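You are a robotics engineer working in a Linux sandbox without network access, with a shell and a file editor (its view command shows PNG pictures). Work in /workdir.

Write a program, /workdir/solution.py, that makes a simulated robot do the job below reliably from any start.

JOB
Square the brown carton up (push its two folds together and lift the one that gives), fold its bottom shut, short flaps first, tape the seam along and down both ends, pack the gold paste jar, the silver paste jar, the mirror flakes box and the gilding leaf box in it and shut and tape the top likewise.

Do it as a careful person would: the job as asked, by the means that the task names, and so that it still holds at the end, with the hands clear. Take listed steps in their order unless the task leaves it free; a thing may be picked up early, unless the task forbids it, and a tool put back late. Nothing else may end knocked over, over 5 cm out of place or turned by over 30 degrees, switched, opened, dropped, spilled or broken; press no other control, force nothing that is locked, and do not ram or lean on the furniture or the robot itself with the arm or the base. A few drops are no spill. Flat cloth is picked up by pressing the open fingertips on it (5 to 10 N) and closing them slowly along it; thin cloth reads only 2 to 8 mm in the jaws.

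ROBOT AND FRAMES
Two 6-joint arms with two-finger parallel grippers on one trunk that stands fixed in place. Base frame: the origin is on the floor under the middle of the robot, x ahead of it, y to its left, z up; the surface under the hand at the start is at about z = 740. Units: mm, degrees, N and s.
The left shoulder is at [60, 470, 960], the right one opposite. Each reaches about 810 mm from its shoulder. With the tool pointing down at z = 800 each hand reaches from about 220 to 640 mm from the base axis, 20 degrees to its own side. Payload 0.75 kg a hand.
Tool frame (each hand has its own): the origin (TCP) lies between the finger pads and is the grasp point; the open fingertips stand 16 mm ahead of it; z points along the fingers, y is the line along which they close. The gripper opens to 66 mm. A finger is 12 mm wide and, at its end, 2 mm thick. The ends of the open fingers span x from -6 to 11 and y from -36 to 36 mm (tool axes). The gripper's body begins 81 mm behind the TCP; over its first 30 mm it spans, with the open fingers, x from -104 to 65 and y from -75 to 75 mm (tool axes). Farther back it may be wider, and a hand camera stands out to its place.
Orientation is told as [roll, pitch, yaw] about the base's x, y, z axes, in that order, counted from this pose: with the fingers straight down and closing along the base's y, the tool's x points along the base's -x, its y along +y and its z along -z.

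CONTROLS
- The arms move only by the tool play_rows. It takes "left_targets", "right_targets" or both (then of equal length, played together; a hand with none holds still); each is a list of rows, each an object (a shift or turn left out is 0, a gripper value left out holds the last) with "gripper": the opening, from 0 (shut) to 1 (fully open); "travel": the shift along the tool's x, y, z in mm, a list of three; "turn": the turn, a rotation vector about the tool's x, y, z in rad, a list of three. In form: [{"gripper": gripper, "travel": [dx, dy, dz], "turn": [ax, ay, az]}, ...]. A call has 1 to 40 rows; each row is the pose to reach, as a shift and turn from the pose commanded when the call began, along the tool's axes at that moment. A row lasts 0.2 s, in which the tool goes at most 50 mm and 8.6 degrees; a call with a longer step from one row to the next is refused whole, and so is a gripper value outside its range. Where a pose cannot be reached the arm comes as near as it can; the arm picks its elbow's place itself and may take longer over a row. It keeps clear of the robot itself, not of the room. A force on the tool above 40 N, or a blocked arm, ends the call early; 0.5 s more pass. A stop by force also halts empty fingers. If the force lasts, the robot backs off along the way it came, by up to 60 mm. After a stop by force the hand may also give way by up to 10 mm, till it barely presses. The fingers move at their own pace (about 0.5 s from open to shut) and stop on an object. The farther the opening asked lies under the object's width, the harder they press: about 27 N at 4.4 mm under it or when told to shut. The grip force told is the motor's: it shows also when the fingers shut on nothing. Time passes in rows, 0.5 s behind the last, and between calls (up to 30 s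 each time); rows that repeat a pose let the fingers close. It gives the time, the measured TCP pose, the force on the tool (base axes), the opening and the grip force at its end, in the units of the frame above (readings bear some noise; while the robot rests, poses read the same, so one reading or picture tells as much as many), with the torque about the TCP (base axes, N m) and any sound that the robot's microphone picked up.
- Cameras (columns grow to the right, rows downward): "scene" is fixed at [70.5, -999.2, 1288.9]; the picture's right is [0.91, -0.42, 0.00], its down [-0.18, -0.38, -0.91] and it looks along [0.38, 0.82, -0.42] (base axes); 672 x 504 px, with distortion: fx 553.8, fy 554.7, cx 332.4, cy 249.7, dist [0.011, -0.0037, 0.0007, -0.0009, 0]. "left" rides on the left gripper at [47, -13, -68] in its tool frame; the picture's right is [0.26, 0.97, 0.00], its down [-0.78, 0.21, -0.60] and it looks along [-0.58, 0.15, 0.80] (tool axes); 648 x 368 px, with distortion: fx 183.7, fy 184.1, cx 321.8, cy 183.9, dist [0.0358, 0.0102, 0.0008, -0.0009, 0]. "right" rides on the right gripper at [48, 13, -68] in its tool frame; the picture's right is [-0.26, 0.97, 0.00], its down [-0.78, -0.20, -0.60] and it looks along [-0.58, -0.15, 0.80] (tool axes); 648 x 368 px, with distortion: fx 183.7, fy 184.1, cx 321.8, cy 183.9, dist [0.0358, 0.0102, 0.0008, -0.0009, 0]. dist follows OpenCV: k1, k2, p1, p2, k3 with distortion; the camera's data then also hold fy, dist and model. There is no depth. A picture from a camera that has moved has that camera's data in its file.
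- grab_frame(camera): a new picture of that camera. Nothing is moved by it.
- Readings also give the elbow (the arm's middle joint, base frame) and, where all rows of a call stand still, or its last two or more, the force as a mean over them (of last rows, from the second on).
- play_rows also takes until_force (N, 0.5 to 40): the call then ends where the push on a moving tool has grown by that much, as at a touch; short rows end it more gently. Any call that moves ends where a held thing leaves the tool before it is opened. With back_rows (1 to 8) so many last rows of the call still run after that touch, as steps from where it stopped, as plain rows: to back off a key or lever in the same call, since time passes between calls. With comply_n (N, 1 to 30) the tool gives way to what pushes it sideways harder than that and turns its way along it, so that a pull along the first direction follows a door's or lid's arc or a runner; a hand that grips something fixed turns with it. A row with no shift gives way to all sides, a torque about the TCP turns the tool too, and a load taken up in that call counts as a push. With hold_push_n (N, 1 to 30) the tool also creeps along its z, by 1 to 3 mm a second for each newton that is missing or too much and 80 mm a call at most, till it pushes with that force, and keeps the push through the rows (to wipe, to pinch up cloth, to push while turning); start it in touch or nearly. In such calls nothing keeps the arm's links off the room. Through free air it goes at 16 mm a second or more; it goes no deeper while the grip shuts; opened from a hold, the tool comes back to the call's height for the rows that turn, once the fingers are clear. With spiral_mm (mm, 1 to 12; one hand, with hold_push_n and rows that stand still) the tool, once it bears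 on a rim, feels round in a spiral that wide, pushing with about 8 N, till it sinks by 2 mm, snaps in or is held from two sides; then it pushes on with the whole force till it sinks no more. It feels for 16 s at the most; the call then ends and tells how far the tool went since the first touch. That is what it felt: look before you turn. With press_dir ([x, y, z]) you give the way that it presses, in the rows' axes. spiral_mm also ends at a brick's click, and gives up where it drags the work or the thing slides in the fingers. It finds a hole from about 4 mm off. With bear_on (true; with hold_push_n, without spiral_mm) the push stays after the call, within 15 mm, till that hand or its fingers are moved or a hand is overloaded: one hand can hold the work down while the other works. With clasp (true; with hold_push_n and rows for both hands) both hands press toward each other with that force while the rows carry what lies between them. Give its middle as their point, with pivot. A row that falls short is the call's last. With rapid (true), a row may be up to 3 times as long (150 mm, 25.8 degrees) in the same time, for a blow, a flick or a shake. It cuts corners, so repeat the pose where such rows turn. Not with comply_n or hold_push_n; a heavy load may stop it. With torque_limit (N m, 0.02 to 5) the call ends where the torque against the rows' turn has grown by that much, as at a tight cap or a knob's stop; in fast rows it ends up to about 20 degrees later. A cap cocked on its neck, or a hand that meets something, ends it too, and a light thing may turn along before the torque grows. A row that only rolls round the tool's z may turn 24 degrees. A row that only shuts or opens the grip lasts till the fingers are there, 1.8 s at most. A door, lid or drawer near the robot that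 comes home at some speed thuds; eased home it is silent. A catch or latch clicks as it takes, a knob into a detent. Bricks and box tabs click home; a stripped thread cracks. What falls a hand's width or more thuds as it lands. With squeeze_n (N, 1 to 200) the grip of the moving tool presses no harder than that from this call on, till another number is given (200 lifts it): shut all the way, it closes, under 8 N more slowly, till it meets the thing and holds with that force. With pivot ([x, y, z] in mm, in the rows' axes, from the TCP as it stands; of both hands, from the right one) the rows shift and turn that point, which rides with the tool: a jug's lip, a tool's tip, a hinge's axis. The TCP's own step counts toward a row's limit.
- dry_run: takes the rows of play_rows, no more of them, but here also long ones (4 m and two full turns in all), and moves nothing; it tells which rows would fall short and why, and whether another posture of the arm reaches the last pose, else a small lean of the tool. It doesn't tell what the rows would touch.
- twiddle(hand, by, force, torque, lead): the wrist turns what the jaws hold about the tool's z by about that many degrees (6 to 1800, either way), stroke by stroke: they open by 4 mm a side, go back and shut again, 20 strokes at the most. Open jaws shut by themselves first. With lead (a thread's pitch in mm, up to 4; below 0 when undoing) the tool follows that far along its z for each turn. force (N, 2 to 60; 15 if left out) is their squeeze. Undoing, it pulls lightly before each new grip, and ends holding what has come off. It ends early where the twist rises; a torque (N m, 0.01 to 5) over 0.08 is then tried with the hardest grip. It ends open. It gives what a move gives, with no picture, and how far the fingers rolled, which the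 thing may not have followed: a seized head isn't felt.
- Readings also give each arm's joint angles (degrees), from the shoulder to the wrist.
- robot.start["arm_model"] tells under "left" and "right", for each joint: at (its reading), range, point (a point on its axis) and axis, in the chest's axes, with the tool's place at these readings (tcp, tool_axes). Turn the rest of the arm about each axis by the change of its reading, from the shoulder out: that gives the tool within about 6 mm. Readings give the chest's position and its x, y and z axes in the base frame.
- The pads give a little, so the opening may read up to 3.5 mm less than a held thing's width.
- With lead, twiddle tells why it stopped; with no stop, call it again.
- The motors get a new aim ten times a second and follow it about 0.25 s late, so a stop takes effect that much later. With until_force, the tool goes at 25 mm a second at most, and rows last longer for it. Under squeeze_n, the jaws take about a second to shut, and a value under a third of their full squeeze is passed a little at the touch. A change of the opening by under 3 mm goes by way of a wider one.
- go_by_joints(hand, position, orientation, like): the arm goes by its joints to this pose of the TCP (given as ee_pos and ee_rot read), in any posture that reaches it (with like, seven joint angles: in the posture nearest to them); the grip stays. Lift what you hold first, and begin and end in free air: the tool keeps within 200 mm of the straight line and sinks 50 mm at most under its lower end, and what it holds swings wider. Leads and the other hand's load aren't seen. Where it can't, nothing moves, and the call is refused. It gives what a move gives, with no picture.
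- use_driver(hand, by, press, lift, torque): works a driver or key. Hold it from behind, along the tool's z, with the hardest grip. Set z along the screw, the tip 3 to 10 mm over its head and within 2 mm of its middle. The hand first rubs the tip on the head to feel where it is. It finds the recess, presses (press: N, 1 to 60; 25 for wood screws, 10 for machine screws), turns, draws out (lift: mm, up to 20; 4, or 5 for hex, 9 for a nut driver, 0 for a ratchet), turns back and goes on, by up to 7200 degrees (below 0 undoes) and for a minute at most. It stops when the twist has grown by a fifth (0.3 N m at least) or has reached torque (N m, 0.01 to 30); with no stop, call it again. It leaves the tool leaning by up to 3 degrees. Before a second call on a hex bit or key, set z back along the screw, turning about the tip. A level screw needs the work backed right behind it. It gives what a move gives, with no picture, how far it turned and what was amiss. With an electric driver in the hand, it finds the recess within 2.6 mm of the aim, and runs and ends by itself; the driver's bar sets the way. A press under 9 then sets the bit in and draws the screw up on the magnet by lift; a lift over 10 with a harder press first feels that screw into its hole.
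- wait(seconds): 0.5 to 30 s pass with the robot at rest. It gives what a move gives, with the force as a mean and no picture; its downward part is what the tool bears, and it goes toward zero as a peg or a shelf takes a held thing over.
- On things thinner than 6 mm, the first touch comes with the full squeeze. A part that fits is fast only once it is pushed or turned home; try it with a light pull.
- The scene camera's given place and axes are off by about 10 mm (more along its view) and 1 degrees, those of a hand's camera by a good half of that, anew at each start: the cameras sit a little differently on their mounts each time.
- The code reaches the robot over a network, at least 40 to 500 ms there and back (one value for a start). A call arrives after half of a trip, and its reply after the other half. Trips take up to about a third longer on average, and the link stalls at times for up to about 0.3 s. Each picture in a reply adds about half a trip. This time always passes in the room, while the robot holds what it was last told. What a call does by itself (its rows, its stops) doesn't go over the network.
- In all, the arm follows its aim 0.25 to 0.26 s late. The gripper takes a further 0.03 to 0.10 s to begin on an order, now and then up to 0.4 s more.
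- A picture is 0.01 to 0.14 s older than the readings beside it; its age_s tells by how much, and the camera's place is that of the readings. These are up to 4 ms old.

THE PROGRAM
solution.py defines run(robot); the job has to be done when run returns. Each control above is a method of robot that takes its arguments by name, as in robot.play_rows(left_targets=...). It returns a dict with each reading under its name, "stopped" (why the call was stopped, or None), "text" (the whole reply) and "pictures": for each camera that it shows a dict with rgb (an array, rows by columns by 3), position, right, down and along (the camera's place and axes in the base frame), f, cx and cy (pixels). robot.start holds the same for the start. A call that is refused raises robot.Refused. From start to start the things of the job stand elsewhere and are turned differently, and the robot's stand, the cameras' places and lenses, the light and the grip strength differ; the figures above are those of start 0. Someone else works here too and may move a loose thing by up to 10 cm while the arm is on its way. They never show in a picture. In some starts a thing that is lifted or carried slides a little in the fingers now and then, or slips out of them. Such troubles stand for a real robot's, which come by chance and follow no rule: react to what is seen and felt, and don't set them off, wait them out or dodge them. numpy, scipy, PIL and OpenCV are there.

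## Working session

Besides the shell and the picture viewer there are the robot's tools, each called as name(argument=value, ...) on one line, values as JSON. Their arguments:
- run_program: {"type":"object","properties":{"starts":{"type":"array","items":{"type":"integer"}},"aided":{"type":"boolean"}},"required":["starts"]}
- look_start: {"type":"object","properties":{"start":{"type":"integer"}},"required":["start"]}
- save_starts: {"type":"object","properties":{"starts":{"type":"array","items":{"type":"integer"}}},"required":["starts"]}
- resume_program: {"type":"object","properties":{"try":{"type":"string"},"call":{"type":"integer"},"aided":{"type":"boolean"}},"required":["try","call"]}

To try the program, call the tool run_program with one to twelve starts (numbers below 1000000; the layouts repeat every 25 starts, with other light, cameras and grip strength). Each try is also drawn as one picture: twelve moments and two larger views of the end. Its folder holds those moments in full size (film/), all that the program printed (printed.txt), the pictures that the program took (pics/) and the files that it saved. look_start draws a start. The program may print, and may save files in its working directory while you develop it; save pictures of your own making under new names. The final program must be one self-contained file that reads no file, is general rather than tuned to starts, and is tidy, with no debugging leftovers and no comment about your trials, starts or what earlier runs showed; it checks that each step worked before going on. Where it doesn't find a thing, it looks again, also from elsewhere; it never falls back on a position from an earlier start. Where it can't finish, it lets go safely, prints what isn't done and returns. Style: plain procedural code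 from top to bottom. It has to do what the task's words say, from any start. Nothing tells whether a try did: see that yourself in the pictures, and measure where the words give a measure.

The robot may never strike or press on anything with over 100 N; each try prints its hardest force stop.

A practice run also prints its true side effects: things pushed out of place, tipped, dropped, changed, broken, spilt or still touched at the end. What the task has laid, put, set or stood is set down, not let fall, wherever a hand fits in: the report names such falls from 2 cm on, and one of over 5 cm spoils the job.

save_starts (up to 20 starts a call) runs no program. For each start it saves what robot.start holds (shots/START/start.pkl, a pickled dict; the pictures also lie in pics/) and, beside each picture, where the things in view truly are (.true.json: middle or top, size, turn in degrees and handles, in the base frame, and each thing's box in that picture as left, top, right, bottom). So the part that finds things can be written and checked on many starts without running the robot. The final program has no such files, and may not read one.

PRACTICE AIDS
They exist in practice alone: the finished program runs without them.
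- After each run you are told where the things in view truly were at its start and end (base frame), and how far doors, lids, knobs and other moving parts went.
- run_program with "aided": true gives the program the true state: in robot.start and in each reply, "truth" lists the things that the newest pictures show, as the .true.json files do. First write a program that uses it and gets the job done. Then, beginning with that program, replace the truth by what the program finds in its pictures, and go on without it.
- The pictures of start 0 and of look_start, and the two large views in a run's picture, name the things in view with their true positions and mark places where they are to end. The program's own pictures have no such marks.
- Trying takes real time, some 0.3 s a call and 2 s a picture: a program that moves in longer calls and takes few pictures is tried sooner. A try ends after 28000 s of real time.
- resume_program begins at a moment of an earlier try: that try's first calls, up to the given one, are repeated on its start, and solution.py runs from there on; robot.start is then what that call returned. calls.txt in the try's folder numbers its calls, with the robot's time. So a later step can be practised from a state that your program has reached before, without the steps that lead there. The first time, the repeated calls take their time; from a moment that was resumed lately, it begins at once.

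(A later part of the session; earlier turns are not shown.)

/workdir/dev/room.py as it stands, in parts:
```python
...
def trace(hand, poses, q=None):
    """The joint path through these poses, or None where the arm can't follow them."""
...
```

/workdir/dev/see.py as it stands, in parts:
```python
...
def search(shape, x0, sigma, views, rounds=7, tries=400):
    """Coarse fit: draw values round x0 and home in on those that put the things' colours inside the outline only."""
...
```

```bash
cd /workdir/dev; cat tr.sh; ./tr.sh 060_start128 105 132; echo; ./tr.sh 060_start128 196 216;  grep -l . ../runs/060_start143/out.txt; grep raise_fold ../runs/060_start143/trace.txt | grep -v '>>' | cut -c1-170
```

```text
#!/bin/bash
# tr.sh run_glob from to [sed-removal letter B/T/BT]
f=$(ls -d /workdir/runs/$1/)trace.txt
awk -v a=$2 -v b=$3 '{ if (match($0,/#[0-9]+/)) n=substr($0,RSTART+1,RLENGTH-1)+0; if (n>=a && n<=b) print }' $f | sed -E "s/ [${4:-X}]:[^ ]*//g; s/>find_carton:[0-9]+/>fc/" | cut -c1-${W:-210}
>>   #105 fit >fc w1 [412 -161 -91 2] sh0.75 err[-0.9  0.3 -0.5  0.3] 
#106 220s >raise_fold:1337 L[417 -38 821]e[1 0 0]F[0 0 2]w0.0 q67 R[408 -430 812]e[-4 0 0]F[0 0 3]w10.8 q119 C[413 -161 -90 2 6 0] B:0,0,,0 T:0,0,0,0  
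>>   #109 fit >raise_fold:1337 w1 [413 -162 -90 2] sh0.74 err[ 0.1 -0.8 -0.3  0.2] 
#110 224s >raise_fold:1341 L[417 -42 762]e[1 0 2]F[-6 6 3]w0.0 q66 R[410 -423 762]e[-2 0 0]F[-2 0 3]w10.8 q119 C[413 -161 -90 2 6 0] B:0,0,,0 T:0,0,0,0  
#111 226s >raise_fold:1342 L[417 -43 759]e[1 -1 -1]F[-6 6 4]w0.0 q65 R[414 -423 762]e[2 -1 0]F[-5 0 4]w10.8 q119 C[412 -161 -90 2 6 0] B:0,0,0, T:0,0,0,0  
#112 227s >raise_fold:1342 R[412 -423 763]e[0 -1 0]F[5 -2 -5]w10.8 q119 C[412 -161 -90 2 6 0] B:0,0,0, T:0,0,0,0  
#113 228s >raise_fold:1342 L[417 -42 759]e[0 0 -1]F[8 -8 -6]w0.0 q66 C[413 -161 -90 2 6 0] B:0,0,,0 T:0,0,0,0  
#114 230s >raise_fold:1343 L[416 -42 753]e[0 1 1]F[-7 10 8]w0.0 q66 C[412 -161 -90 2 6 0] B:0,0,0, T:0,0,0,0  
#115 232s >raise_fold:1346 L[417 -45 756]e[0 -2 3]F[4 -2 -2]w0.0 q65 R[409 -423 756]e[-3 -1 -2]F[-3 0 2]w10.8 q119 C[412 -161 -90 2 6 0] B:0,0,0,0 T:0,0,0,  
#116 233s >raise_fold:1347 L[419 -52 756]e[3 2 2]F[-8 12 5]w0.0 q62 R[409 -423 755]e[-3 -1 -2]F[-4 -3 5]w10.4 q119 C[414 -166 -91 2 6 0] B:0,0,,0 T:0,0,0,0  
#117 235s >raise_fold:1350 L[420 -53 756]e[4 2 2]F[-8 21 8]w0.0 q61 R[410 -423 755]e[-3 -2 -2]F[-5 -11 8]w10.0 q119 C[414 -167 -91 2 6 0] B:0,0,,0 T:0,0,0,0  
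#118 236s >raise_fold:1350 L[420 -53 756]e[4 2 2]F[-2 13 4]w0.0 q61 C[414 -167 -91 2 6 0] B:0,0,,0 T:0,0,0,0  
#119 237s >raise_fold:1350 L[420 -53 756]e[4 2 2]F[-7 25 8]w0.0 q61 R[410 -422 756]e[-2 -2 -2]F[0 -19 5]w8.8 q119 C[414 -167 -91 2 6 0] B:0,0,,0 T:0,0,0,0  
#120 240s >raise_fold:1350 L[420 -53 756]e[4 1 2]F[0 23 9]w0.0 q61 R[410 -421 771]e[-2 0 0]F[3 -22 -3]w7.6 q119 C[415 -168 -91 8 13 0] B:0,0,,0 T:0,0,0,0  
#121 242s >raise_fold:1357 L[420 -53 755]e[4 1 2]F[1 20 9]w0.0 q61 R[412 -414 801]e[0 -2 1]F[2 -18 0]w8.6 q119 C[415 -168 -90 21 29 0] B:0,0,,0 T:0,0,0,0  
#122 246s >raise_fold:1357 L[416 -56 754]e[0 -2 0]F[-2 10 3]w0.0 q61 R[412 -324 888]e[-1 5 4]F[0 -4 3]w11.0 q117 C[413 -173 -89 77 72 0] B:0,0,,0 T:0,0,0,0  
#123 248s >raise_fold:1358 L[417 -56 753]e[0 -1 0]F[-1 4 1]w0.0 q61 R[412 -304 891]e[-1 -2 0]F[-6 -9 11]w11.0 q116 C[413 -173 -89 85 74 0] B:0,0,,0 T:0,0,0,0  
#124 251s >raise_fold:1359 L[419 69 921]e[2 4 -1]F[6 -5 -3]w0.0 q86 R[411 -237 877]e[-3 -4 -7]F[-5 -5 1]w10.6 q113 C[417 -67 -90 74 148 38] B:0,0,,0 T:0,0,0,0  
#125 254s >raise_fold:1360 L[419 70 921]e[2 5 -1]F[6 -3 -2]w0.0 q86 R[413 -185 844]e[-2 -5 -5]F[-5 -5 1]w10.4 q109 C[418 -56 -90 96 132 89] B:0,0,,0 T:0,0,0,0  
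#126 256s >raise_fold:1361 R[413 -184 844]e[-1 -4 -5]F[-3 -4 3]w10.6 q109 C[418 -55 -89 96 133 89] B:0,0,,0 T:0,0,0,0  
#127 260s >raise_fold:1362 L[419 70 922]e[1 5 0]F[4 -3 -2]w0.0 q86 R[412 -245 883]e[-2 0 -5]F[6 2 -3]w10.8 q113 C[417 -65 -91 69 152 35] B:0,0,,0 T:0,0,0,0  
#128 262s >raise_fold:1363 L[419 70 922]e[1 5 0]F[4 -2 -1]w0.0 q86 R[412 -289 890]e[-1 1 -2]F[6 1 -3]w10.8 q116 C[418 0 -94 40 49 0] B:0,-0,,0 T:-0,0,1,0  
#129 264s >raise_fold:1365 R[414 -327 931]e[1 2 0]F[0 1 -4]w10.8 q113 C[419 0 -94 40 49 0] B:0,,0,0 T:-0,0,1,0  
#130 268s >fc L[338 -15 1053]e[-1 -1 3]F[0 0 -4]w65.6 q69 R[285 -297 1050]e[0 0 0]F[5 3 3]w66.0 q127 C[418 0 -94 40 49 0] B:0,-0,0,0 T:-0,0,,0  

>>   #196 fit >raise_fold:1337 w1 [415 -87 -83 9] sh0.74 err[-0.2 -0.5 -0.4  0. ] 
#197 390s >raise_fold:1341 L[408 32 762]e[3 1 2]F[-4 5 3]w0.0 q90 R[450 -347 762]e[-2 0 -1]F[-4 -1 4]w10.0 q107 C[415 -87 -83 9 15 0] B:0,-0,0, T:-0,-0,0,0  
#198 391s >raise_fold:1342 L[405 31 760]e[0 0 0]F[1 -1 2]w0.0 q90 R[453 -346 763]e[1 0 0]F[-5 -1 4]w10.0 q107 C[415 -87 -83 9 15 0] B:0,-0,0, T:-0,-0,0,0  
#199 393s >raise_fold:1343 L[405 29 753]e[0 -1 1]F[-5 7 9]w0.0 q90 C[415 -87 -83 9 15 0] B:0,-0,0, T:-0,-0,0,0  
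#200 395s >raise_fold:1346 L[405 29 753]e[0 -1 0]F[-1 0 -1]w0.0 q89 R[454 -345 757]e[2 1 0]F[-3 -1 3]w10.0 q107 C[415 -87 -83 9 15 0] B:0,-0,0, T:-0,-0,0,0  
#201 397s >raise_fold:1347 L[408 17 755]e[2 -3 2]F[-4 6 5]w0.0 q87 R[454 -345 757]e[2 1 0]F[-2 -1 3]w10.0 q107 C[417 -98 -83 12 19 0] B:0,-0,0, T:-0,-0,0,0  
#202 398s >raise_fold:1350 L[408 16 755]e[2 -2 2]F[-7 15 9]w0.0 q86 R[454 -345 757]e[3 0 0]F[-5 -8 4]w8.8 q107 C[417 -99 -83 12 19 0] B:0,-0,0, T:-0,-0,0,0  
#203 399s >raise_fold:1350 L[408 16 755]e[2 -2 2]F[-5 20 9]w0.0 q86 R[454 -345 757]e[3 0 -1]F[2 -16 1]w8.0 q107 C[417 -99 -83 12 19 0] B:0,-0,0, T:-0,-0,0,0  
#204 402s >raise_fold:1350 L[408 15 755]e[2 -3 2]F[-2 22 6]w0.0 q86 R[455 -339 780]e[4 6 9]F[8 -18 2]w7.8 q107 C[417 -100 -83 22 30 0] B:0,-0,0, T:-0,-0,0,0  
#205 404s >raise_fold:1357 L[408 15 755]e[1 -4 2]F[-1 12 5]w0.0 q86 R[451 -329 805]e[1 8 5]F[6 -9 2]w9.0 q107 C[416 -101 -83 34 42 0] B:0,-0,0, T:-0,-0,0,0  
#206 408s >raise_fold:1357 L[399 9 753]e[-7 -9 0]F[-5 6 2]w0.0 q86 R[436 -245 882]e[-4 9 -2]F[0 -2 -3]w10.0 q104 C[410 -101 -82 75 83 6] B:0,-0,0, T:-0,-0,0,0  
#207 410s >raise_fold:1358 L[405 14 753]e[-1 -5 0]F[0 0 5]w0.0 q86 R[438 -232 885]e[1 -4 -5]F[-6 -9 2]w9.0 q102 C[414 -96 -83 78 84 6] B:0,-0,0, T:-0,-0,0,0  
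#208 412s >raise_fold:1359 R[438 -232 885]e[1 -4 -6]F[0 -7 2]w9.2 q102 C[414 -96 -83 79 84 6] B:0,-0,0, T:-0,-0,0,0  
#209 414s >raise_fold:1359 L[392 137 919]e[0 -1 -3]F[5 -3 -4]w0.0 q106 R[429 -163 879]e[1 -4 -5]F[-6 -5 0]w9.8 q97 C[404 -1 -83 76 164 32] B:0,-0,0, T:-0,-0,0,0  
#210 417s >raise_fold:1360 L[391 137 919]e[0 0 -3]F[4 -2 -2]w0.0 q106 R[422 -111 844]e[0 -5 -6]F[-7 -5 0]w9.6 q93 C[402 11 -83 100 146 89] B:0,-0,0, T:-0,-0,0,0  
#211 420s >raise_fold:1361 R[422 -109 844]e[1 -3 -6]F[-5 -5 1]w9.8 q93 C[402 11 -82 101 146 89] B:0,-0,0, T:-0,-0,0,0  
#212 423s >raise_fold:1362 L[391 137 920]e[-1 0 -2]F[4 -3 -2]w0.0 q106 R[429 -169 882]e[-1 1 -6]F[7 4 -3]w10.0 q98 C[402 0 -81 73 163 32] B:0,-0,0, T:-0,-0,0,0  
#213 426s >raise_fold:1363 L[391 137 920]e[-1 0 -2]F[3 -2 -2]w0.0 q106 R[435 -214 891]e[-1 1 -1]F[7 4 -3]w10.0 q101 C[408 39 -87 45 53 0] B:0,-0,1,0 T:-1,-0,,0  
#214 428s >raise_fold:1365 R[442 -251 933]e[2 3 2]F[-1 0 -4]w10.0 q99 C[408 39 -86 45 53 0] B:0,-0,1, T:-1,-0,1,0  
#215 432s >fc L[335 54 1050]e[-1 -1 0]F[1 -1 -4]w66.0 q87 R[305 -234 1051]e[0 2 1]F[5 3 3]w66.0 q119 C[408 39 -87 45 53 0] B:0,-0,1,0 T:-1,-0,,0  
../runs/060_start143/out.txt
#98 152s >raise_fold:1337 L[412 -55 823]e[1 1 1]F[0 -1 2]w0.0 q65 R[421 -450 812]e[-1 -1 0]F[-6 2 3]w10.6 q114 C[411 -180 -88 2 6 0] B:0,0,,0 T:0,0,0,0  
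#102 154s >raise_fold:1341 L[411 -59 760]e[0 1 0]F[-4 7 4]w0.0 q64 R[419 -442 762]e[-2 -1 -1]F[-3 0 3]w10.6 q115 C[411 -180 -88 2 6 0] B:0,0,0, T:0,0,0,0  
#103 155s >raise_fold:1342 R[421 -442 762]e[0 -1 -1]F[-6 1 3]w10.6 q114 C[411 -180 -88 2 6 0] B:0,0,0, T:0,0,0,0  
#104 157s >raise_fold:1343 L[412 -61 753]e[0 0 1]F[-6 10 6]w0.0 q63 C[411 -180 -88 2 6 0] B:0,0,0, T:0,0,0,0  
#105 158s >raise_fold:1346 L[413 -63 756]e[1 -2 3]F[3 -4 -1]w0.0 q62 R[424 -441 759]e[3 -1 2]F[-1 -2 7]w10.6 q114 C[411 -180 -88 2 6 0] B:0,0,0, T:0,0,0,0  
#106 159s >raise_fold:1347 L[412 -73 756]e[1 0 3]F[-7 9 4]w0.0 q59 R[424 -441 759]e[3 -1 2]F[-1 -3 8]w10.6 q115 C[410 -185 -88 2 6 0] B:0,0,0,0 T:0,0,0,0  
#107 160s >raise_fold:1350 L[411 -75 755]e[0 -2 2]F[-8 17 7]w0.0 q58 R[424 -441 759]e[3 -2 2]F[-1 -10 6]w9.6 q114 C[410 -187 -88 2 6 0] B:0,0,0,0 T:0,0,0,0  
#108 161s >raise_fold:1350 L[412 -75 755]e[0 -2 2]F[2 14 10]w0.0 q58 R[424 -440 759]e[3 -1 1]F[-1 -18 2]w8.9 q114 C[410 -187 -88 2 6 0] B:0,0,0,0 T:0,0,0,0  
#109 163s >raise_fold:1350 L[412 -75 755]e[0 -2 2]F[-5 25 9]w0.0 q58 R[424 -439 773]e[2 0 2]F[6 -22 -3]w8.2 q115 C[410 -187 -88 8 13 0] B:0,0,0,0 T:0,0,0,0  
#110 165s >raise_fold:1357 L[412 -75 755]e[0 -2 2]F[0 18 7]w0.0 q58 R[424 -433 802]e[3 -2 2]F[6 -20 1]w8.9 q115 C[411 -187 -88 20 28 0] B:0,0,0,0 T:0,0,0,0  
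#111 169s >raise_fold:1357 L[412 -75 754]e[0 -1 0]F[0 8 3]w0.0 q58 R[420 -341 889]e[1 6 5]F[0 -5 4]w10.9 q115 C[411 -188 -88 75 71 0] B:0,0,0,0 T:0,0,0,0  
#112 170s >raise_fold:1358 L[412 -74 753]e[0 -1 0]F[-1 3 3]w0.0 q58 R[420 -320 894]e[1 1 3]F[1 -3 10]w11.2 q115 C[410 -189 -88 84 74 0] B:0,0,0,0 T:0,0,0,0  
#113 173s >raise_fold:1359 L[409 45 919]e[0 -2 -3]F[7 -6 -3]w0.0 q86 R[417 -251 885]e[0 1 1]F[-5 -2 6]w11.2 q112 C[410 -189 -88 112 68 0] B:0,0,0,0 T:0,0,0,0  
#114 175s >raise_fold:1360 L[409 45 920]e[0 -1 -2]F[6 -7 -2]w0.0 q86 R[419 -200 855]e[4 -2 6]F[-7 -8 14]w10.9 q109 C[413 -184 -88 135 53 0] B:,0,0,0 T:0,0,0,0  
#115 178s >raise_fold:1361 R[419 -199 855]e[4 -1 6]F[-5 -7 12]w10.9 q109 C[413 -183 -88 135 53 0] B:,0,0,0 T:0,0,0,0  
#116 181s >raise_fold:1362 L[409 46 920]e[0 -1 -2]F[5 -4 -2]w0.0 q86 R[417 -261 887]e[0 2 0]F[6 3 0]w10.9 q113 C[413 -194 -88 110 70 0] B:0,0,0,0 T:0,0,0,0  
#117 183s >raise_fold:1363 L[409 46 921]e[0 0 -1]F[4 -4 -3]w0.0 q86 R[418 -307 895]e[0 1 3]F[7 2 1]w10.9 q114 C[413 -194 -88 91 74 0] B:0,0,0,0 T:0,0,0,0  
#118 185s >raise_fold:1365 R[419 -345 932]e[0 2 1]F[-1 1 -4]w10.6 q112 C[413 -194 -88 87 74 0] B:0,0,0,0 T:0,0,0,0  
```

```bash
cd /workdir/dev; cat arm.py
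```

```text
from contextlib import suppress
from functools import partial
from itertools import product

import cv2
import numpy as np
from scipy.ndimage import correlate1d, gaussian_filter1d
from scipy.optimize import least_squares
from scipy.spatial.transform import Rotation as Rot

X, Y, Z = np.eye(3)
TABLE = 740.0
SIDE = {"left": -1, "right": 1}
DOWN = np.diag([-1.0, 1.0, -1.0])
FLANGE = np.array([[0, 0, 1.0], [0, 1, 0], [-1, 0, 0]])
HAND = 199.744
Q_MIN = np.array([-175, -104, 2, -175, -105, -175.0])
Q_MAX = np.array([175, 70, 178, 175, 126, 175.0])
# How far the servos give, in degrees per N m, and the dead band of their friction.
GIVE = np.array([0.3, 0.185, 0.12, 0.6, 0.3, 0.6])
STICK = np.array([0.13, 0.55, 0.42, 0.1, 0.2, 0.15])
STICK_LOAD = np.array([0, 0.08, 0, 0, 0, 0])
NOTHING = np.zeros((0, 4))

S = {}


class Trouble(Exception):
    pass


def vec(*a):
    return np.array(a, float)


def unit(v):
    return np.asarray(v, float) / (np.linalg.norm(v, axis=-1, keepdims=True) + 1e-12)


def cs(deg):
    return np.cos(np.radians(deg)), np.sin(np.radians(deg))


def rot(axis, deg):
    return cv2.Rodrigues(np.asarray(axis, float) * np.radians(deg))[0]


def turn_of(R):
    return Rot.from_matrix(R).as_rotvec(degrees=True)


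def wrap(a, period=360):
    return (a + period / 2) % period - period / 2


def frame(z, y):
    """Tool axes with the fingers along z and closing as nearly along y as can be."""
    z = unit(z)
    y = unit(y - z * (z @ y))
    return np.column_stack([np.cross(y, z), y, z])


def compose(a, b):
    return a[0] + a[1] @ b[0], a[1] @ b[1]


def inverse(a):
    return -a[1].T @ a[0], a[1].T


def nudge(a, x):
    return a[0] + x[:3], rot(x[3:6], 1) @ a[1]


def between(a, b, t):
    return a[0] + (b[0] - a[0]) * t, a[1] @ rot(turn_of(a[1].T @ b[1]), t)


def shoulder(hand):
    return vec(60, -470 * SIDE[hand], 960)


def chain(hand, q):
    """Tool pose, elbow, wrist and joint axes at the joint angles q."""
    s = SIDE[hand]
    R = rot(Z, s * q[0]) @ rot(Y, q[1])
    elbow = shoulder(hand) + R @ vec(59.55, 0, 300)
    R = R @ rot(Y, q[2] - 90)
    wrist = elbow + 300 * R[:, 0]
    axes = [s * Z, R[:, 1], R[:, 1], s * R[:, 0]]
    R = R @ rot(X, s * q[3]) @ rot(Y, q[4])
    axes += [R[:, 1], s * R[:, 0]]
    R = R @ rot(X, s * q[5])
    return (wrist + HAND * R[:, 0], R @ FLANGE), elbow, wrist, np.array(axes)


def fk(hand, q):
    return chain(hand, q)[0]


def weight_torque(hand, q):
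    (p, R), elbow, wrist, axes = chain(hand, q)
    base = shoulder(hand)
    kg, at = S["load"][hand]
    parts = [(0.79, base + 0.74 * (elbow - base), 2), (0.74, elbow + 0.57 * (wrist - elbow), 3),
             (0.81, p + R @ vec(-20, 0, -110), 6), (kg, p + R @ at, 6)]
    joints = np.array([base, base, elbow, wrist, wrist, wrist])
    torque = np.zeros(6)
    for mass, c, n in parts:
        arm = c - joints[:n]
        torque[:n] += mass * 9.81e-3 * (arm[:, 0] * axes[:n, 1] - arm[:, 1] * axes[:n, 0])
    return torque


def ik(hand, pose, near=None):
    """Joint angles for a tool pose (elbow up), or None where it is out of reach."""
    s = SIDE[hand]
    w = pose[0] - HAND * pose[1][:, 2] - shoulder(hand)
    d, upper = np.linalg.norm(w), np.hypot(59.55, 300)
    if not 20 < d < upper + 300:
        return None
    waist, rise = np.degrees([np.arctan2(w[1], w[0]), np.arcsin(w[2] / d)])
    q1 = 90 - rise - np.degrees(np.arccos((upper**2 + d * d - 300**2) / (2 * upper * d)) + np.arctan2(59.55, 300))
    dip = np.degrees(np.arccos((300**2 + d * d - upper**2) / (600 * d))) - rise
    M = (rot(Z, waist) @ rot(Y, dip)).T @ pose[1] @ FLANGE.T
    a, b, c = np.degrees([np.arctan2(M[1, 0], -M[2, 0]), np.arccos(np.clip(M[0, 0], -1, 1)), np.arctan2(M[0, 1], M[0, 2])])
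    ways = [vec(s * waist, q1, dip - q1 + 90, wrap(s * a + f), k * b, wrap(s * c + f)) for f, k in ((0, 1), (180, -1))]
    return ways[0] if near is None else min(ways, key=lambda q: np.abs(q - near).sum())


def read_pose(hand):
    r = S["last"]
    return vec(*r[hand + "_ee_pos"]), Rot.from_euler("xyz", r[hand + "_ee_rot"], degrees=True).as_matrix() @ DOWN


def read_joints(hand):
    told = np.delete(vec(*S["last"][hand + "_joint angles"]), 2)
    fine = ik(hand, read_pose(hand), told)
    return fine if fine is not None and np.abs(fine - told).max() < 0.5 else told


def true_joints(hand):
    return read_joints(hand) + S["offset"][hand]


def pose_at(hand, q):
    return compose(S["base"][hand], fk(hand, q))


def joints_for(hand, pose, near=None):
    return ik(hand, compose(inverse(S["base"][hand]), pose), near)


def tool(hand):
    return pose_at(hand, true_joints(hand))


def aim(hand):
    return pose_at(hand, S["aim"][hand])


def width(hand):
    return S["last"][hand + "_gripper_width"]


def resend(hand):
    p, R = S["sent"][hand]
    S["last"] = S["robot"].go_by_joints(hand=hand, position=p.tolist(), like=S["last"][hand + "_joint angles"],
                                        orientation=Rot.from_matrix(R @ DOWN).as_euler("xyz", degrees=True).tolist())


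def resync(hand):
    """Take the place where the arm stands as its aim, and tell it so."""
    for key in "lean", "trim":
        S[key][hand] = np.zeros(6)
    S["aim"][hand] = true_joints(hand)
    S["sent"][hand] = command(hand, S["aim"][hand], np.zeros(3))
    resend(hand)


def begin(robot):
    S.clear()
    S.update(robot=robot, last=robot.start, sent={}, aim={}, lean={}, trim={}, push={}, grip={h: 1.0 for h in SIDE},
             offset={h: np.zeros(6) for h in SIDE}, mount={h: np.zeros(6) for h in ("left", "right", "scene")},
             load={h: (0.0, np.zeros(3)) for h in SIDE}, held={h: NOTHING for h in SIDE},
             base={h: (np.zeros(3), np.eye(3)) for h in SIDE}, point={h: np.zeros(3) for h in SIDE},
             holds={h: None for h in SIDE}, items={}, packed={}, maybe=[], faint=[])


def push_torque(hand, q, force):
    (p, R), elbow, wrist, axes = chain(hand, q)
    return np.cross(axes, p + R @ S["point"][hand] - np.array([shoulder(hand)] * 2 + [elbow] + [wrist] * 3)) @ force / 1000


def command(hand, q, force, eased=False):
    """The pose to ask for so that the soft, sticky joints come to rest at q and push with this force."""
    S["lean"][hand] = np.clip(S["lean"][hand] + (q - S["aim"][hand]) / 0.12, -1, 1)
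    S["aim"][hand], S["push"][hand] = q, force
    torque = push_torque(hand, q, force) - weight_torque(hand, q)
    ahead = S["lean"][hand] * (STICK + STICK_LOAD * np.abs(torque)) * (not eased)
    return fk(hand, q - S["offset"][hand] + GIVE * torque + ahead + S["trim"][hand])


def steps(a, b, mm, deg):
    return max(np.linalg.norm(b[0] - a[0]) / mm, np.linalg.norm(turn_of(a[1].T @ b[1])) / deg)


def send(poses):
    """Play rows that lead through these poses. Gives the reason if the call was stopped."""
    rows = {}
    for h in poses:
        moves = [compose(inverse(S["sent"][h]), pose) for pose in poses[h]]
        rows[h + "_targets"] = [{"gripper": S["grip"][h], "travel": p.tolist(), "turn": np.radians(turn_of(R)).tolist()} for p, R in moves]
    S["last"] = S["robot"].play_rows(**rows)
    S["sent"].update({h: poses[h][-1] for h in poses})
    return S["last"]["stopped"]


def pace(hand, a, b):
    """The rows that a joint step takes; a stretched or laden arm goes slowly."""
    laden = S["load"][hand][0] > 0
    return max(abs(b[1] - a[1]) / 2.4, abs(b[2] - a[2]) / 4.5) * (laden or min(a[2], b[2]) < 50)


def play(paths, grip=None, push=None):
    """Play joint paths while the pushes change evenly. Friction in the joints reads as force, and a stop comes from how
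    much that reading changes within a call, so a strained arm is eased in a call of its own first."""
    strained = [h for h in paths if np.linalg.norm(S["last"][h + "_contact_force"] + S["push"][h]) > 14]
    why = strained and send({h: [command(h, S["aim"][h], S["push"][h], True)] for h in strained})
    S["grip"].update(grip or {})
    count = max(map(len, paths.values()))
    paths = {h: np.array(path + path[-1:] * (count - len(path))) for h, path in paths.items()}
    push = {h: (push or {}).get(h, S["push"][h]) for h in paths}
    forces = {h: np.linspace(S["push"][h], push[h], count + 1) for h in paths}
    asked = {h: [S["sent"][h]] for h in paths}
    for k in range(count):
        n = max(pace(h, S["aim"][h], paths[h][k]) for h in paths)
        new = {h: command(h, paths[h][k], forces[h][k + 1]) for h in paths}
        n = int(max(n, *(steps(asked[h][-1], new[h], 49, 8.4) for h in paths))) + 1
        for h in paths:
            asked[h] += [between(asked[h][-1], new[h], (i + 1) / n) for i in range(n)]
    for first in range(1, len(asked[h]), 40):
        why = why or send({h: asked[h][first:first + 40] for h in paths})
    if not why and any(steps(tool(h), aim(h), 45, 14) > 1 for h in paths):
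        why = "a hand didn't get where it was sent"
    if why:
        for h in SIDE:
            (resync if h in paths else resend)(h)
        if "left the tool" not in why or any(S["holds"].values()):
            raise Trouble(why)
        k = np.argmin(sum(np.abs(paths[h] - S["aim"][h]).sum(1) for h in paths))
        play({h: list(paths[h][k:]) for h in paths}, push=push)


def solve(hand, poses, q=None):
    q = S["aim"][hand] if q is None else q
    path = []
    for pose in poses:
        q, before = joints_for(hand, pose, q), q
        if q is None or (q < Q_MIN + 1).any() or (q > Q_MAX - 1).any() or np.abs(q - before).max() > 45:
            raise Trouble(f"the {hand} hand can't reach {np.round(pose[0])}")
        path.append(q)
    return path


def move(goals, mm=30, deg=7, grip=None, push=None):
    """Straight moves of one or both hands, at mm and deg a row."""
    n = int(max(steps(aim(h), g, mm, deg) for h, g in goals.items())) + 1
    play({h: solve(h, [between(aim(h), g, (k + 1) / n) for k in range(n)]) for h, g in goals.items()}, grip, push)


def swing_path(hand, goal, q0):
    """Joint path through free air: the wrist turns by its joints while the fingertips keep to a line."""
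    q1, p0 = joints_for(hand, goal), pose_at(hand, q0)[0]
    if q1 is None:
        raise Trouble(f"the {hand} hand can't reach {np.round(goal[0])}")
    n = int(max(np.abs(q1 - q0).max() / 7.5, np.linalg.norm(goal[0] - p0) / 42)) + 1
    path = []
    for t in np.arange(1, n + 1) / n:
        q = q0 + (q1 - q0) * t
        low = p0[2] + (goal[0][2] - p0[2]) * t - pose_at(hand, q)[0][2]
        reach = np.linalg.norm((fk(hand, q)[0] - shoulder(hand))[:2])
        q[1] -= np.degrees(max(low, 0) / reach)
        path.append(q)
    return path


def swing(goals, grip=None):
    play({h: swing_path(h, g, S["aim"][h]) for h, g in goals.items()}, grip)


def hold(hands, rows=1, grip=None, push=None):
    play({h: [S["aim"][h]] * rows for h in hands}, grip, push)


def jaws(hand, opening):
    hold([hand], 2, {hand: opening})
    return width(hand)


def settle(*hands, within=1.5):
    """In free air: creep on until the hands are where they were sent."""
    for _ in range(3):
        off = [h for h in hands if np.linalg.norm(tool(h)[0] - aim(h)[0]) > within]
        if not off:
            return
        for h in off:
            miss = S["aim"][h] - true_joints(h)
            stuck = miss * S["lean"][h] > 0
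            S["trim"][h] = np.clip(np.where(stuck, S["trim"][h] + 0.8 * miss, 0.5 * S["trim"][h] + 0.3 * miss), -1.5, 1.5)
            S["lean"][h] = np.where(np.abs(miss) > 0.08, np.sign(miss), S["lean"][h])
        hold(off)
```

```bash
cd /workdir/dev; ./tr.sh 060_start128 278 290 BT| cut -c1-150; ./tr.sh 060_start128 348 360 BT | cut -c1-150; cat > t16.py <<'E'
import glob,re,sys
for d in sorted(sum([glob.glob(f'/workdir/runs/{r}_*') for r in sys.argv[1:]],[])):
    L=[l for l in open(d+'/trace.txt') if '>raise_fold' in l and not l.startswith('>>')]
    out=[]
    for i,l in enumerate(L):
        m=re.search(r'L\[(\S+) (\S+) (\S+)\]',l)
        if m and int(m[3])>900:
            j=i-1
            while 'L[' not in L[j] or 'R[' not in L[j]: j-=1
            g=lambda l:re.sub(r'w\S+ q\S+|[LR]\[[^\]]*\]| [BT]:.*','',l.split(' ',3)[3]).strip()
            print(d[-12:],g(L[j]),'|',re.search(r'C\[.*?\]',l)[0],'|',g(L[i+1]).split('  ')[1]); break
E
python3 t16.py 057 060
```

```text
#278 557s >raise_fold:1350 L[388 47 753]e[0 -3 0]F[-1 9 3]w0.0 q97 R[434 -312 756]e[-1 0 -1]F[-1 -11 3]w8.8 q110 C[400 -68 -83 14 21 0]  
#279 558s >raise_fold:1350 L[389 47 753]e[1 -3 0]F[-5 16 7]w0.0 q97 R[434 -312 756]e[-1 1 -1]F[2 -15 1]w8.0 q110 C[400 -68 -83 14 21 0]  
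#280 561s >raise_fold:1350 L[382 38 755]e[-7 -13 2]F[-4 8 2]w0.0 q96 R[428 -295 776]e[-7 18 5]F[2 -6 -2]w9.6 q111 C[400 -77 -83 36 45 0]  
#281 562s >raise_fold:1357 L[379 36 755]e[-9 -14 2]F[3 -1 -3]w0.0 q96 R[427 -292 776]e[-8 20 5]F[-3 -2 0]w10.0 q111 C[399 -79 -82 38 47 0]  
#282 564s >raise_fold:1357 L[381 36 755]e[-8 -14 2]F[-3 3 2]w0.0 q96 R[426 -289 800]e[-8 15 -1]F[4 0 -4]w10.0 q111 C[398 -76 -82 39 55 3]  
#283 565s >raise_fold:1357 L[381 37 755]e[-8 -13 2]F[4 -3 -2]w0.0 q96 R[425 -289 800]e[-9 15 0]F[0 -1 -2]w10.0 q111 C[398 -76 -82 40 54 2]  
#284 570s >raise_fold:1357 L[383 40 754]e[-5 -11 1]F[0 0 1]w0.0 q96 R[419 -214 883]e[-5 8 -1]F[0 -1 -4]w10.0 q105 C[400 -60 -82 64 95 13]  
#285 571s >raise_fold:1358 L[391 47 753]e[2 -3 0]F[1 0 1]w0.0 q96 R[416 -197 883]e[-4 -2 -8]F[-5 -5 2]w10.0 q104 C[404 -51 -84 67 97 14]  
#286 574s >raise_fold:1359 L[374 171 919]e[0 1 -3]F[6 -4 -4]w0.0 q115 R[411 -130 878]e[0 -4 -6]F[-5 -6 1]w9.8 q97 C[395 37 -83 69 182 22]  
#287 577s >raise_fold:1360 L[373 171 919]e[0 2 -3]F[5 -2 -4]w0.0 q115 R[406 -78 843]e[2 -4 -7]F[-5 -6 1]w9.8 q91 C[395 34 -83 97 164 39]  
#288 580s >raise_fold:1361 R[406 -77 843]e[2 -3 -6]F[-2 -3 1]w9.8 q91 C[395 34 -83 98 164 40]  
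>> #289 heard >raise_fold:1362 thud
#289 584s >raise_fold:1362 L[373 172 920]e[-1 2 -2]F[4 -2 -2]w0.0 q115 R[411 -139 882]e[-2 -1 -6]F[7 4 -3]w10.0 q98 C[392 45 -83 50 58 0]  thud
#290 586s >raise_fold:1363 L[373 172 920]e[-1 2 -2]F[3 -2 -3]w0.0 q115 R[417 -183 889]e[-2 0 -3]F[6 4 -2]w10.0 q102 C[392 45 -83 47 55 0]  
#348 688s >raise_fold:1350 L[388 23 753]e[-2 -2 0]F[-6 17 6]w0.0 q93 R[468 -331 757]e[0 0 -1]F[1 -14 1]w8.6 q99 C[411 -90 -78 13 20 0]  
#349 690s >raise_fold:1350 L[381 13 756]e[-9 -13 3]F[-4 7 2]w0.0 q93 R[462 -307 778]e[-7 24 7]F[5 -2 -2]w10.6 q100 C[410 -101 -76 40 48 0]  
#350 692s >raise_fold:1357 L[381 12 756]e[-8 -14 3]F[2 -1 -2]w0.0 q93 R[462 -306 779]e[-7 25 8]F[-6 -1 2]w10.6 q100 C[411 -102 -76 40 49 0]  
#351 693s >raise_fold:1357 L[382 12 757]e[-7 -14 4]F[0 1 2]w0.0 q93 R[459 -304 799]e[-8 19 -1]F[7 0 -5]w10.8 q100 C[411 -101 -77 42 57 3]  
#352 694s >raise_fold:1357 L[384 13 756]e[-6 -12 3]F[2 -3 -2]w0.0 q93 R[458 -305 800]e[-8 19 -1]F[4 0 -1]w10.6 q100 C[411 -100 -77 42 55 2]  
#353 699s >raise_fold:1357 L[385 16 755]e[-4 -10 2]F[1 1 1]w0.0 q93 R[442 -233 880]e[-6 8 -4]F[1 -1 -4]w10.8 q98 C[408 -79 -77 58 99 16]  
#354 701s >raise_fold:1358 L[389 22 753]e[0 -4 0]F[0 -1 1]w0.0 q93 R[438 -216 881]e[-4 0 -9]F[-1 -2 0]w10.8 q98 C[409 -69 -78 58 105 20]  
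#355 702s >raise_fold:1359 R[438 -217 881]e[-4 0 -9]F[0 -1 0]w10.8 q98 C[409 -69 -78 58 105 20]  
>> #356 heard >raise_fold:1359 thud
#356 705s >raise_fold:1359 L[366 143 921]e[2 -1 -1]F[5 -5 -3]w0.0 q114 R[427 -151 877]e[-1 -3 -7]F[-6 -4 1]w10.8 q93 C[381 52 -78 27 36 0]  thud
#357 708s >raise_fold:1360 L[365 143 921]e[2 0 -1]F[4 -4 -3]w0.0 q114 R[417 -99 846]e[1 -3 -3]F[-4 -3 2]w10.8 q90 C[381 52 -78 27 36 0]  
#358 711s >raise_fold:1361 R[417 -98 845]e[1 -2 -5]F[-4 -3 1]w10.8 q90 C[381 52 -78 27 36 0]  
#359 714s >raise_fold:1362 L[365 144 921]e[1 1 -1]F[3 -3 -2]w0.0 q114 R[429 -160 881]e[-2 -1 -6]F[7 4 -2]w10.8 q94 C[381 52 -78 27 36 0]  
#360 716s >raise_fold:1363 L[365 144 922]e[1 1 0]F[4 -2 -3]w0.0 q114 R[440 -204 890]e[-1 0 -2]F[7 3 -2]w10.8 q96 C[381 52 -78 27 36 0]  Traceback (most recent call last):
  File "/workdir/dev/t16.py", line 11, in <module>
    print(d[-12:],g(L[j]),'|',re.search(r'C\[.*?\]',l)[0],'|',g(L[i+1]).split('  ')[1]); break
                                                              ~~~~~~~~~~~~~~~~~~~~~^^^
IndexError: list index out of range
```

```bash
cd /workdir/dev; sed -i "s/,'|',g(L\[i+1\]).split('  ')\[1\])/,'|',g(L[i+1])[-48:])/" t16.py; python3 t16.py 054 055 056 057 060
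```

```text
055_start104 e[-1 -1 -1]F[-3 3 2] e[0 1 4]F[-4 -6 7] C[397 -93 -84 83 73 0] | C[397 -93 -84 84 73 0] |  -4] e[-1 1 1]F[-5 -4 5] C[397 -93 -85 113 68 0]
055_start106 e[-1 -8 6]F[4 -7 4] e[-3 2 -9]F[9 1 -2] C[379 -164 -67 2 6 0] | C[376 -155 -66 2 6 0] | -7 -4] e[-1 -3 -8]F[3 1 0] C[376 -155 -66 2 6 0]
055_start109 e[-2 -2 -1]F[-3 2 2] e[0 1 3]F[-5 -5 9] C[430 -110 -105 83 73 0] | C[430 -110 -105 84 73 0] | -3] e[0 0 0]F[-5 -2 5] C[430 -110 -105 112 68 0]
055_start112 e[-2 -2 -2]F[-4 4 3] e[0 1 2]F[-1 -3 5] C[410 -152 -87 83 73 0] | C[410 -151 -87 83 73 0] | -2] e[-2 -2 -5]F[-6 -4 0] C[408 -92 -88 34 43 0]
/055_start88 e[-2 -2 -2]F[-7 7 3] e[1 2 3]F[-7 -4 11] C[407 -108 -103 84 73 0] | C[407 -108 -103 85 74 0] | 3] e[0 -1 1]F[-3 -3 6] C[407 -108 -103 113 68 0]
/055_start91 e[-1 -2 -1]F[-1 0 2] e[-1 1 3]F[-5 -4 8] C[406 -117 -100 85 74 0] | C[406 -116 -100 86 74 0] |  e[-2 -2 -1]F[-5 -3 4] C[406 -116 -100 114 67 0]
/055_start95 e[-1 -3 -1]F[-8 8 3] e[0 2 0]F[-7 -4 10] C[406 -140 -99 85 74 0] | C[406 -140 -99 85 74 0] | 2] e[1 -1 -3]F[-5 -3 4] C[406 -140 -99 114 68 0]
/055_start99 e[-2 -2 -2]F[-5 5 2] e[0 0 1]F[-2 -3 2] C[413 -147 -88 82 73 0] | C[412 -86 -89 32 41 0] | -2] e[-1 -2 -5]F[-6 -3 1] C[412 -86 -89 32 41 0]
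056_start101 e[-2 -3 0]F[1 0 4] e[-1 -2 0]F[-9 -9 12] C[403 -121 -103 86 74 1] | C[404 -120 -103 114 67 0] | ] e[1 -2 3]F[-5 -6 10] C[407 -111 -103 135 53 0]
056_start103 e[1 1 0]F[-3 7 3] e[1 -2 2]F[-3 -6 11] C[415 -196 -89 84 73 0] | C[416 -196 -89 114 67 0] | 2] e[4 -3 5]F[-5 -7 15] C[418 -190 -89 135 53 0]
056_start115 e[1 -2 0]F[-7 6 4] e[0 -1 2]F[-6 -7 11] C[408 -31 -103 84 74 1] | C[408 -30 -103 113 68 0] | 4] e[3 -2 5]F[-6 -9 11] C[410 -24 -103 135 53 0]
056_start118 e[-3 -3 0]F[-5 7 4] e[1 1 3]F[-3 -4 11] C[410 -192 -86 84 74 1] | C[410 -191 -86 113 68 0] | 4] e[3 -3 6]F[-8 -8 16] C[413 -188 -87 135 53 0]
056_start122 e[-4 -3 0]F[-6 4 2] e[-1 -1 1]F[-8 -6 13] C[453 -132 -90 84 74 1] | C[453 -131 -90 113 68 0] | 3] e[4 -4 5]F[-6 -7 12] C[455 -128 -90 135 53 0]
056_start123 e[-1 -3 0]F[-5 5 5] e[0 1 2]F[9 -2 10] C[457 -136 -72 84 75 1] | C[457 -135 -72 113 68 0] | 3] e[4 -5 5]F[-7 -8 11] C[458 -134 -73 135 53 0]
056_start124 e[-2 -3 0]F[-3 2 1] e[-1 1 6]F[-8 -7 17] C[410 -94 -89 80 74 1] | C[410 -91 -89 109 70 0] | -2] e[3 -3 7]F[-6 -8 13] C[415 -96 -89 135 53 0]
056_start137 e[0 -2 0]F[-2 1 2] e[0 -1 0]F[-3 -6 8] C[412 -157 -88 85 73 0] | C[412 -157 -88 114 67 0] | 2] e[4 -3 3]F[-6 -8 11] C[413 -149 -89 135 53 0]
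057_start125 e[2 -2 0]F[0 1 2] e[-1 3 3]F[-9 -8 12] C[432 -13 -77 85 75 1] | C[431 -13 -77 113 68 0] | 3 -2] e[4 -3 4]F[-7 -8 7] C[433 -9 -77 135 53 0]
057_start128 e[1 -1 0]F[-5 8 4] e[1 -3 0]F[-3 -10 10] C[416 -193 -89 85 74 0] | C[416 -192 -89 114 67 0] | 2] e[2 -3 4]F[-7 -8 12] C[419 -183 -90 135 53 0]
057_start131 e[-1 -3 0]F[-2 4 2] e[1 -1 1]F[6 -4 11] C[388 -187 -66 83 74 1] | C[387 -186 -66 112 69 0] | -3] e[4 -4 4]F[2 -6 16] C[388 -186 -66 135 53 0]
057_start133 e[-1 -3 0]F[-6 7 4] e[1 0 3]F[-4 -6 7] C[413 -172 -90 84 73 0] | C[413 -172 -90 114 68 0] | 2] e[4 -2 6]F[-6 -8 14] C[416 -165 -90 135 53 0]
057_start139 e[-3 -5 0]F[-2 2 2] e[0 0 3]F[-2 -4 9] C[410 -151 -85 83 74 1] | C[410 -150 -85 112 68 0] | 2] e[3 -3 7]F[-6 -7 12] C[412 -148 -85 135 53 0]
057_start140 e[2 -1 0]F[1 2 3] e[0 2 3]F[-6 -6 10] C[409 -29 -104 84 74 1] | C[409 -28 -104 112 69 0] | ] e[2 -1 6]F[-7 -10 11] C[412 -24 -104 135 53 0]
057_start142 e[-4 -2 0]F[-9 7 4] e[-2 1 2]F[-8 -6 14] C[406 -130 -102 84 74 1] | C[407 -129 -102 112 68 0] | ] e[1 -3 5]F[-8 -9 15] C[409 -126 -103 135 53 0]
057_start143 e[0 -1 0]F[0 3 2] e[1 2 3]F[1 -4 9] C[410 -187 -88 84 74 0] | C[410 -187 -88 113 68 0] | 2] e[2 -1 5]F[-8 -7 12] C[411 -183 -88 135 53 0]
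057_start146 e[2 -2 0]F[-3 3 4] e[1 -3 4]F[-9 -14 13] C[407 63 -75 85 75 1] | C[406 64 -75 116 67 0] | -4] e[7 -3 7]F[-7 -12 10] C[406 70 -75 135 53 0]
057_start149 e[-1 -2 0]F[-5 4 5] e[2 1 2]F[-2 -4 9] C[415 -148 -90 84 74 1] | C[415 -147 -90 112 69 0] | 3] e[5 -1 4]F[-5 -6 12] C[417 -142 -90 135 53 0]
060_start128 e[0 -1 0]F[-1 4 1] e[-1 -2 0]F[-6 -9 11] C[413 -173 -89 85 74 0] | C[417 -67 -90 74 148 38] | ] e[-2 -5 -5]F[-5 -5 1] C[418 -56 -90 96 132 89]
060_start133 e[0 -1 0]F[-5 6 3] e[0 1 3]F[0 -5 9] C[420 -172 -90 84 73 0] | C[420 -172 -90 113 68 0] | 2] e[3 -2 6]F[-6 -8 14] C[422 -167 -90 135 53 0]
060_start143 e[0 -1 0]F[-1 3 3] e[1 1 3]F[1 -3 10] C[410 -189 -88 84 74 0] | C[410 -189 -88 112 68 0] | 2] e[4 -2 6]F[-7 -8 14] C[413 -184 -88 135 53 0]
060_start152 e[0 -2 0]F[0 2 5] e[1 0 3]F[-6 -6 15] C[360 -141 -100 84 74 1] | C[360 -140 -100 112 68 0] | 2] e[3 0 5]F[-6 -7 15] C[363 -134 -100 135 53 0]
060_start155 e[-1 -3 0]F[-2 3 6] e[1 0 3]F[-1 -5 7] C[349 -129 -85 84 74 1] | C[349 -129 -85 113 69 0] | 2] e[4 -1 5]F[-5 -7 15] C[351 -123 -85 135 53 0]
060_start160 e[-2 -2 0]F[1 0 4] e[0 1 2]F[-7 -6 12] C[409 -110 -103 84 74 1] | C[409 -109 -103 112 68 0] | ] e[1 -1 5]F[-7 -9 13] C[412 -104 -103 135 53 0]
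060_start161 e[3 -1 0]F[1 1 2] e[0 -1 1]F[-8 -8 11] C[407 -48 -104 84 73 0] | C[407 -48 -104 113 68 0] | 4] e[2 -1 4]F[-5 -8 10] C[411 -41 -103 135 53 0]
060_start166 e[-2 -3 0]F[0 0 2] e[1 0 2]F[-5 -5 11] C[409 -114 -102 84 74 1] | C[409 -113 -102 112 69 0] | ] e[4 -3 6]F[-5 -8 13] C[412 -108 -102 135 53 0]
060_start169 e[-1 -3 0]F[-4 2 2] e[-1 0 0]F[-5 -7 10] C[407 -54 -104 84 73 0] | C[407 -54 -104 113 68 0] | 3] e[2 -2 3]F[-6 -8 10] C[411 -46 -104 135 53 0]
060_start170 e[-2 -4 0]F[5 -5 4] e[-1 0 0]F[-7 -4 11] C[410 -136 -101 85 74 1] | C[410 -135 -100 112 68 0] | ] e[2 -1 3]F[-6 -7 11] C[414 -129 -101 135 53 0]
```

```bash
cd /workdir/dev; cat go.py
```

```text
BOTH = ("left", "right")
OTHER = {"left": "right", "right": "left"}
SHUT, OPEN = dict.fromkeys(BOTH, 0), dict.fromkeys(BOTH, 1)
WORK = vec(376, -30, -19)
REST = {h: (vec(310, -370 * SIDE[h], 1030), rot(Z, 20 * SIDE[h]) @ DOWN) for h in SIDE}


def tip(p, R, at=(3.5, 0, 16)):
    """The tool's pose that puts the fingertips at p."""
    return p - R @ at, R


def up(pose, z):
    return pose[0] + z * Z, pose[1]


def away(pose, mm):
    return pose[0] + mm * unit(Z - pose[1][:, 2]), pose[1]


def slant(F, a, b, heading):
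    """The tool pointing down, turned by heading and then tipped about F's x and y."""
    return F @ rot(vec(a, b, 0), 1) @ rot(Z, heading) @ DOWN


def bearing(hand, p):
    return np.degrees(np.arctan2(p[1] - shoulder(hand)[1], p[0] - shoulder(hand)[0]))


def stretch(hand, p):
    return np.linalg.norm(p[..., :2] - shoulder(hand)[:2], axis=-1)


def things(but=None):
    gun = gun_boxes(gun_on_table(S["gun"])) if but != "gun" and S["holds"]["right"] != "gun" else []
    return (S["carton"] if but != "carton" else []) + gun + [item_box(n, at) for n, at in S["items"].items() if n != but]


def route(hand, goal, other_q):
    """A joint path to the goal that keeps clear of everything, by way of higher places nearer the shoulder if need be."""
    start, best = aim(hand), (-999, None)
    for k, (rise, pull) in enumerate([(None, 0), (0, 15), (50, 30), (110, 70), (60, 150), (170, 130), (130, 240)]):
        stops = [] if rise is None else [
            (vec(*p[:2], max(start[0][2], goal[0][2]) + rise) - min(pull, stretch(hand, p) - 230) * vec(*cs(bearing(hand, p)), 0), R)
            for p, R in (start, goal)]
        path = [S["aim"][hand]]
        try:
            for stop in stops + [goal]:
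                path += swing_path(hand, stop, path[-1])
        except Trouble:
            continue
        opening = 66 * S["grip"][hand]
        gap = min(clearance(hand, path[1:], things() + [TABLE_TOP, STAND], opening), arm_gap({hand: path, OTHER[hand]: [other_q]}, opening))
        best = max(best, (gap - k / 2, path[1:]), key=lambda b: b[0])
        if gap > 15:
            break
    if best[0] < -8:
        raise Trouble(f"the {hand} hand has no clear way to {np.round(goal[0])}")
    return best[1]


def travel(goals, grip=None):
    """Move through free air, the hands in the order given where they can't go together."""
    ends, paths = dict(S["aim"]), {}
    S["grip"].update(grip or {})
    for hand, goal in goals.items():
        paths[hand] = route(hand, goal, ends[OTHER[hand]])
        ends[hand] = paths[hand][-1]
    if len(paths) == 1 or arm_gap(paths) > 15:
        return play(paths)
    for hand in paths:
        play({hand: paths[hand]})


def look(*names):
    return [view_of(name, S["robot"].grab_frame(camera=name)["pictures"][name]) for name in names]


def gaze(hand, target, far=370, steep=47, aside=0):
    """A pose on the hand's own side from which its camera sees the target over the fingers."""
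    R = rot(Z, bearing(hand, target) + aside) @ rot(Y, steep - 90) @ DOWN
    eye = target - far * R[:, 2]
    return tip(eye, R @ rot(Y, 12), (48, 13 * SIDE[hand], -68))


def look_at(target, steep=47, aside=0):
    """Pictures of a place from the scene camera and from each free hand that can get a view of it."""
    goals = {}
    for hand in BOTH:
        poses = [gaze(hand, target, far, s, aside) for far, s in ((370, steep), (350, 62), (330, 75), (450, 42), (560, 35))]
        for pose in poses * (not S["holds"][hand]):
            path = trace(hand, [pose])
            if path and ease(path) > 6 and stretch(hand, pose[0]) > 260:
                goals[hand] = pose
                break
    travel(goals, {hand: 1 for hand in goals})
    return look(*goals, "scene")


SURVEY = {"left": [(330, 260, 1000, 0, 10, 0), (260, 100, 970, -20, -10, -10), (300, 120, 910, -20, -30, -50),
                   (400, 100, 920, -30, 20, -120), (460, 280, 890, -40, 40, 10), (360, 140, 920, -50, 20, 30),
                   (280, 300, 980, -50, -40, 130), (300, 240, 940, -40, 30, 20)],
          "right": [(380, -180, 1020, 0, 10, 30), (260, -160, 1000, 20, -20, 30), (280, -440, 1020, 10, -40, 60),
                    (400, -460, 940, 40, 10, 60), (330, -450, 1000, 0, 10, -10), (460, -460, 940, 50, -30, -110),
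                    (260, -360, 960, 50, -30, -100), (400, -340, 980, 20, 10, 10)]}


def survey():
    """Look the table over from many sides, calibrate on the flat carton and find everything."""
    views = []
    for order in range(8), range(6, -1, -1):
        for k in order:
            swing({h: (vec(*p[k][:3]) + 25 * (order.step < 0) * Z, slant(np.eye(3), *p[k][3:])) for h, p in SURVEY.items()})
            views += look(*BOTH)
        views += look("scene")
        at, share = calibrate(views)
        if share > 0.6:
            break
    else:
        raise Trouble("I can't make out the flat carton")
    set_carton("lying", np.r_[at, 2.2])
    S["room"] = map_table(views)
    S["gun"] = spot_gun(views)[0]
    for name in sorted(ITEMS, key=lambda n: "silver" in n):
        S["items"][name], share = spot_item(name, views)
        if share < 0.35:
            find_item(name, [])
    S["clutter"] = map_clutter(views, things())


def find(what, at, fit_at, spot, views):
    """Fit a thing where it was; if it isn't there, search pictures from other places. Once those have shown that a thing
    is merely hard to make out from close by, a faint match will do."""
    for k, place in enumerate([None, at[:2], at[:2], (420, 120), (520, -100), (420, -380)]):
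        if k:
            views = views[-4:] + look_at(vec(*place, TABLE), 62, 25 * (-1)**k)
        new, share = fit_at(at, views)
        moved = np.linalg.norm(new[:2] - at[:2])
        if not k and share > (0.3 if moved < 7 else 0.45):
            return new
        if not k and share > 0.1 and moved < 13 and what in S["faint"]:
            return at
        if k and share < 0.55:
            new, share = spot(views)
        if k and share > 0.35:
            S["faint"] += [what] * int(np.linalg.norm(new[:2] - at[:2]) < 6)
            return new
    raise Trouble(f"I can't find the {what}")


def find_item(name, views):
    S["items"][name] = find(name, S["items"][name], lambda at, v: fit_item(name, at, v), lambda v: spot_item(name, v), views)


def carton_boxes(stance, x):
    """x holds the carton's place and turn, the angle between its walls and, standing, the bends of the upper flaps."""
    if stance == "lying":
        return panels(lying(*x), x[3])
    high, lower = (116.3, 0) if stance == "on its flaps" else (47.3, 90)
    return panels((vec(x[0], x[1], TABLE + high), rot(Z, x[2])), x[3], [*x[4:]] + [lower] * 4)


def set_carton(stance, x):
    S.update(stance=stance, at=x, carton=carton_boxes(stance, x))


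def set_bends(short, long):
    set_carton(S["stance"], np.r_[S["at"][:4], short, short, long, long])


def fit_carton(stance, x, views, wide=1):
    near = [("other", corners(box)) for box in things("carton")]
    sigma = np.r_[7 * wide, 7 * wide, 2.5 * wide**0.7, 3 if x[3] > 10 else 0.5, 7, 7, 7, 7][:len(x)]
    return fit(lambda v: carton_parts(carton_boxes(stance, v)) + near, x, sigma, views, 5 if wide == 1 else 10)


def find_carton():
    """Measure the carton from both sides, starting from how it should be or else from how it may be."""
    stance, at = S["stance"], S["at"]
    others = [np.r_[at[:3], wall] for wall in (2.2, 87, 65, 35)] if stance == "lying" else [
        np.r_[at[:4], a, a, b, c] for a, b, c in ((0, 0, 0), (80, 0, 0), (88, 45, 45), (88, 40, 0), (90, 90, 90), (0, -54, -54))]
    guesses = [(stance, at, 1), (stance, at, 3), *[(*m, 5) for m in S["maybe"]], *[(stance, x, 3) for x in others], (stance, at, 8)]
    for steep, aside in (47, 0), (62, 20), (40, -20):
        views = look_at(np.mean([box[0] for box in S["carton"]], 0), steep, aside)
        fits = []
        for stance, x, wide in guesses:
            fits.append((stance, *fit_carton(stance, x, views, wide)))
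            if fits[-1][2] > 0.7:
                break
        stance, x, share = max(fits, key=lambda f: f[2])
        if share > 0.56:
            S["maybe"] = []
            return set_carton(stance, x)
    raise Trouble("the carton isn't as it should be")


def same_place(a, b):
    return np.linalg.norm(a[:2] - b[:2]) < 8 and abs(a[2] - b[2]) < 3.5


def approach_carton(goals, grip):
    """Bring the hands up to the carton, and again if it has been moved meanwhile."""
    for _ in range(3):
        travel(goals(), grip)
        x, share = fit_carton(S["stance"], S["at"], look(*BOTH, "scene"))
        if share > 0.4 and same_place(x, S["at"]):
            return
        before = S["at"]
        find_carton()
        if same_place(before, S["at"]):
            return travel(goals(), grip)
    raise Trouble("the carton keeps moving")
```

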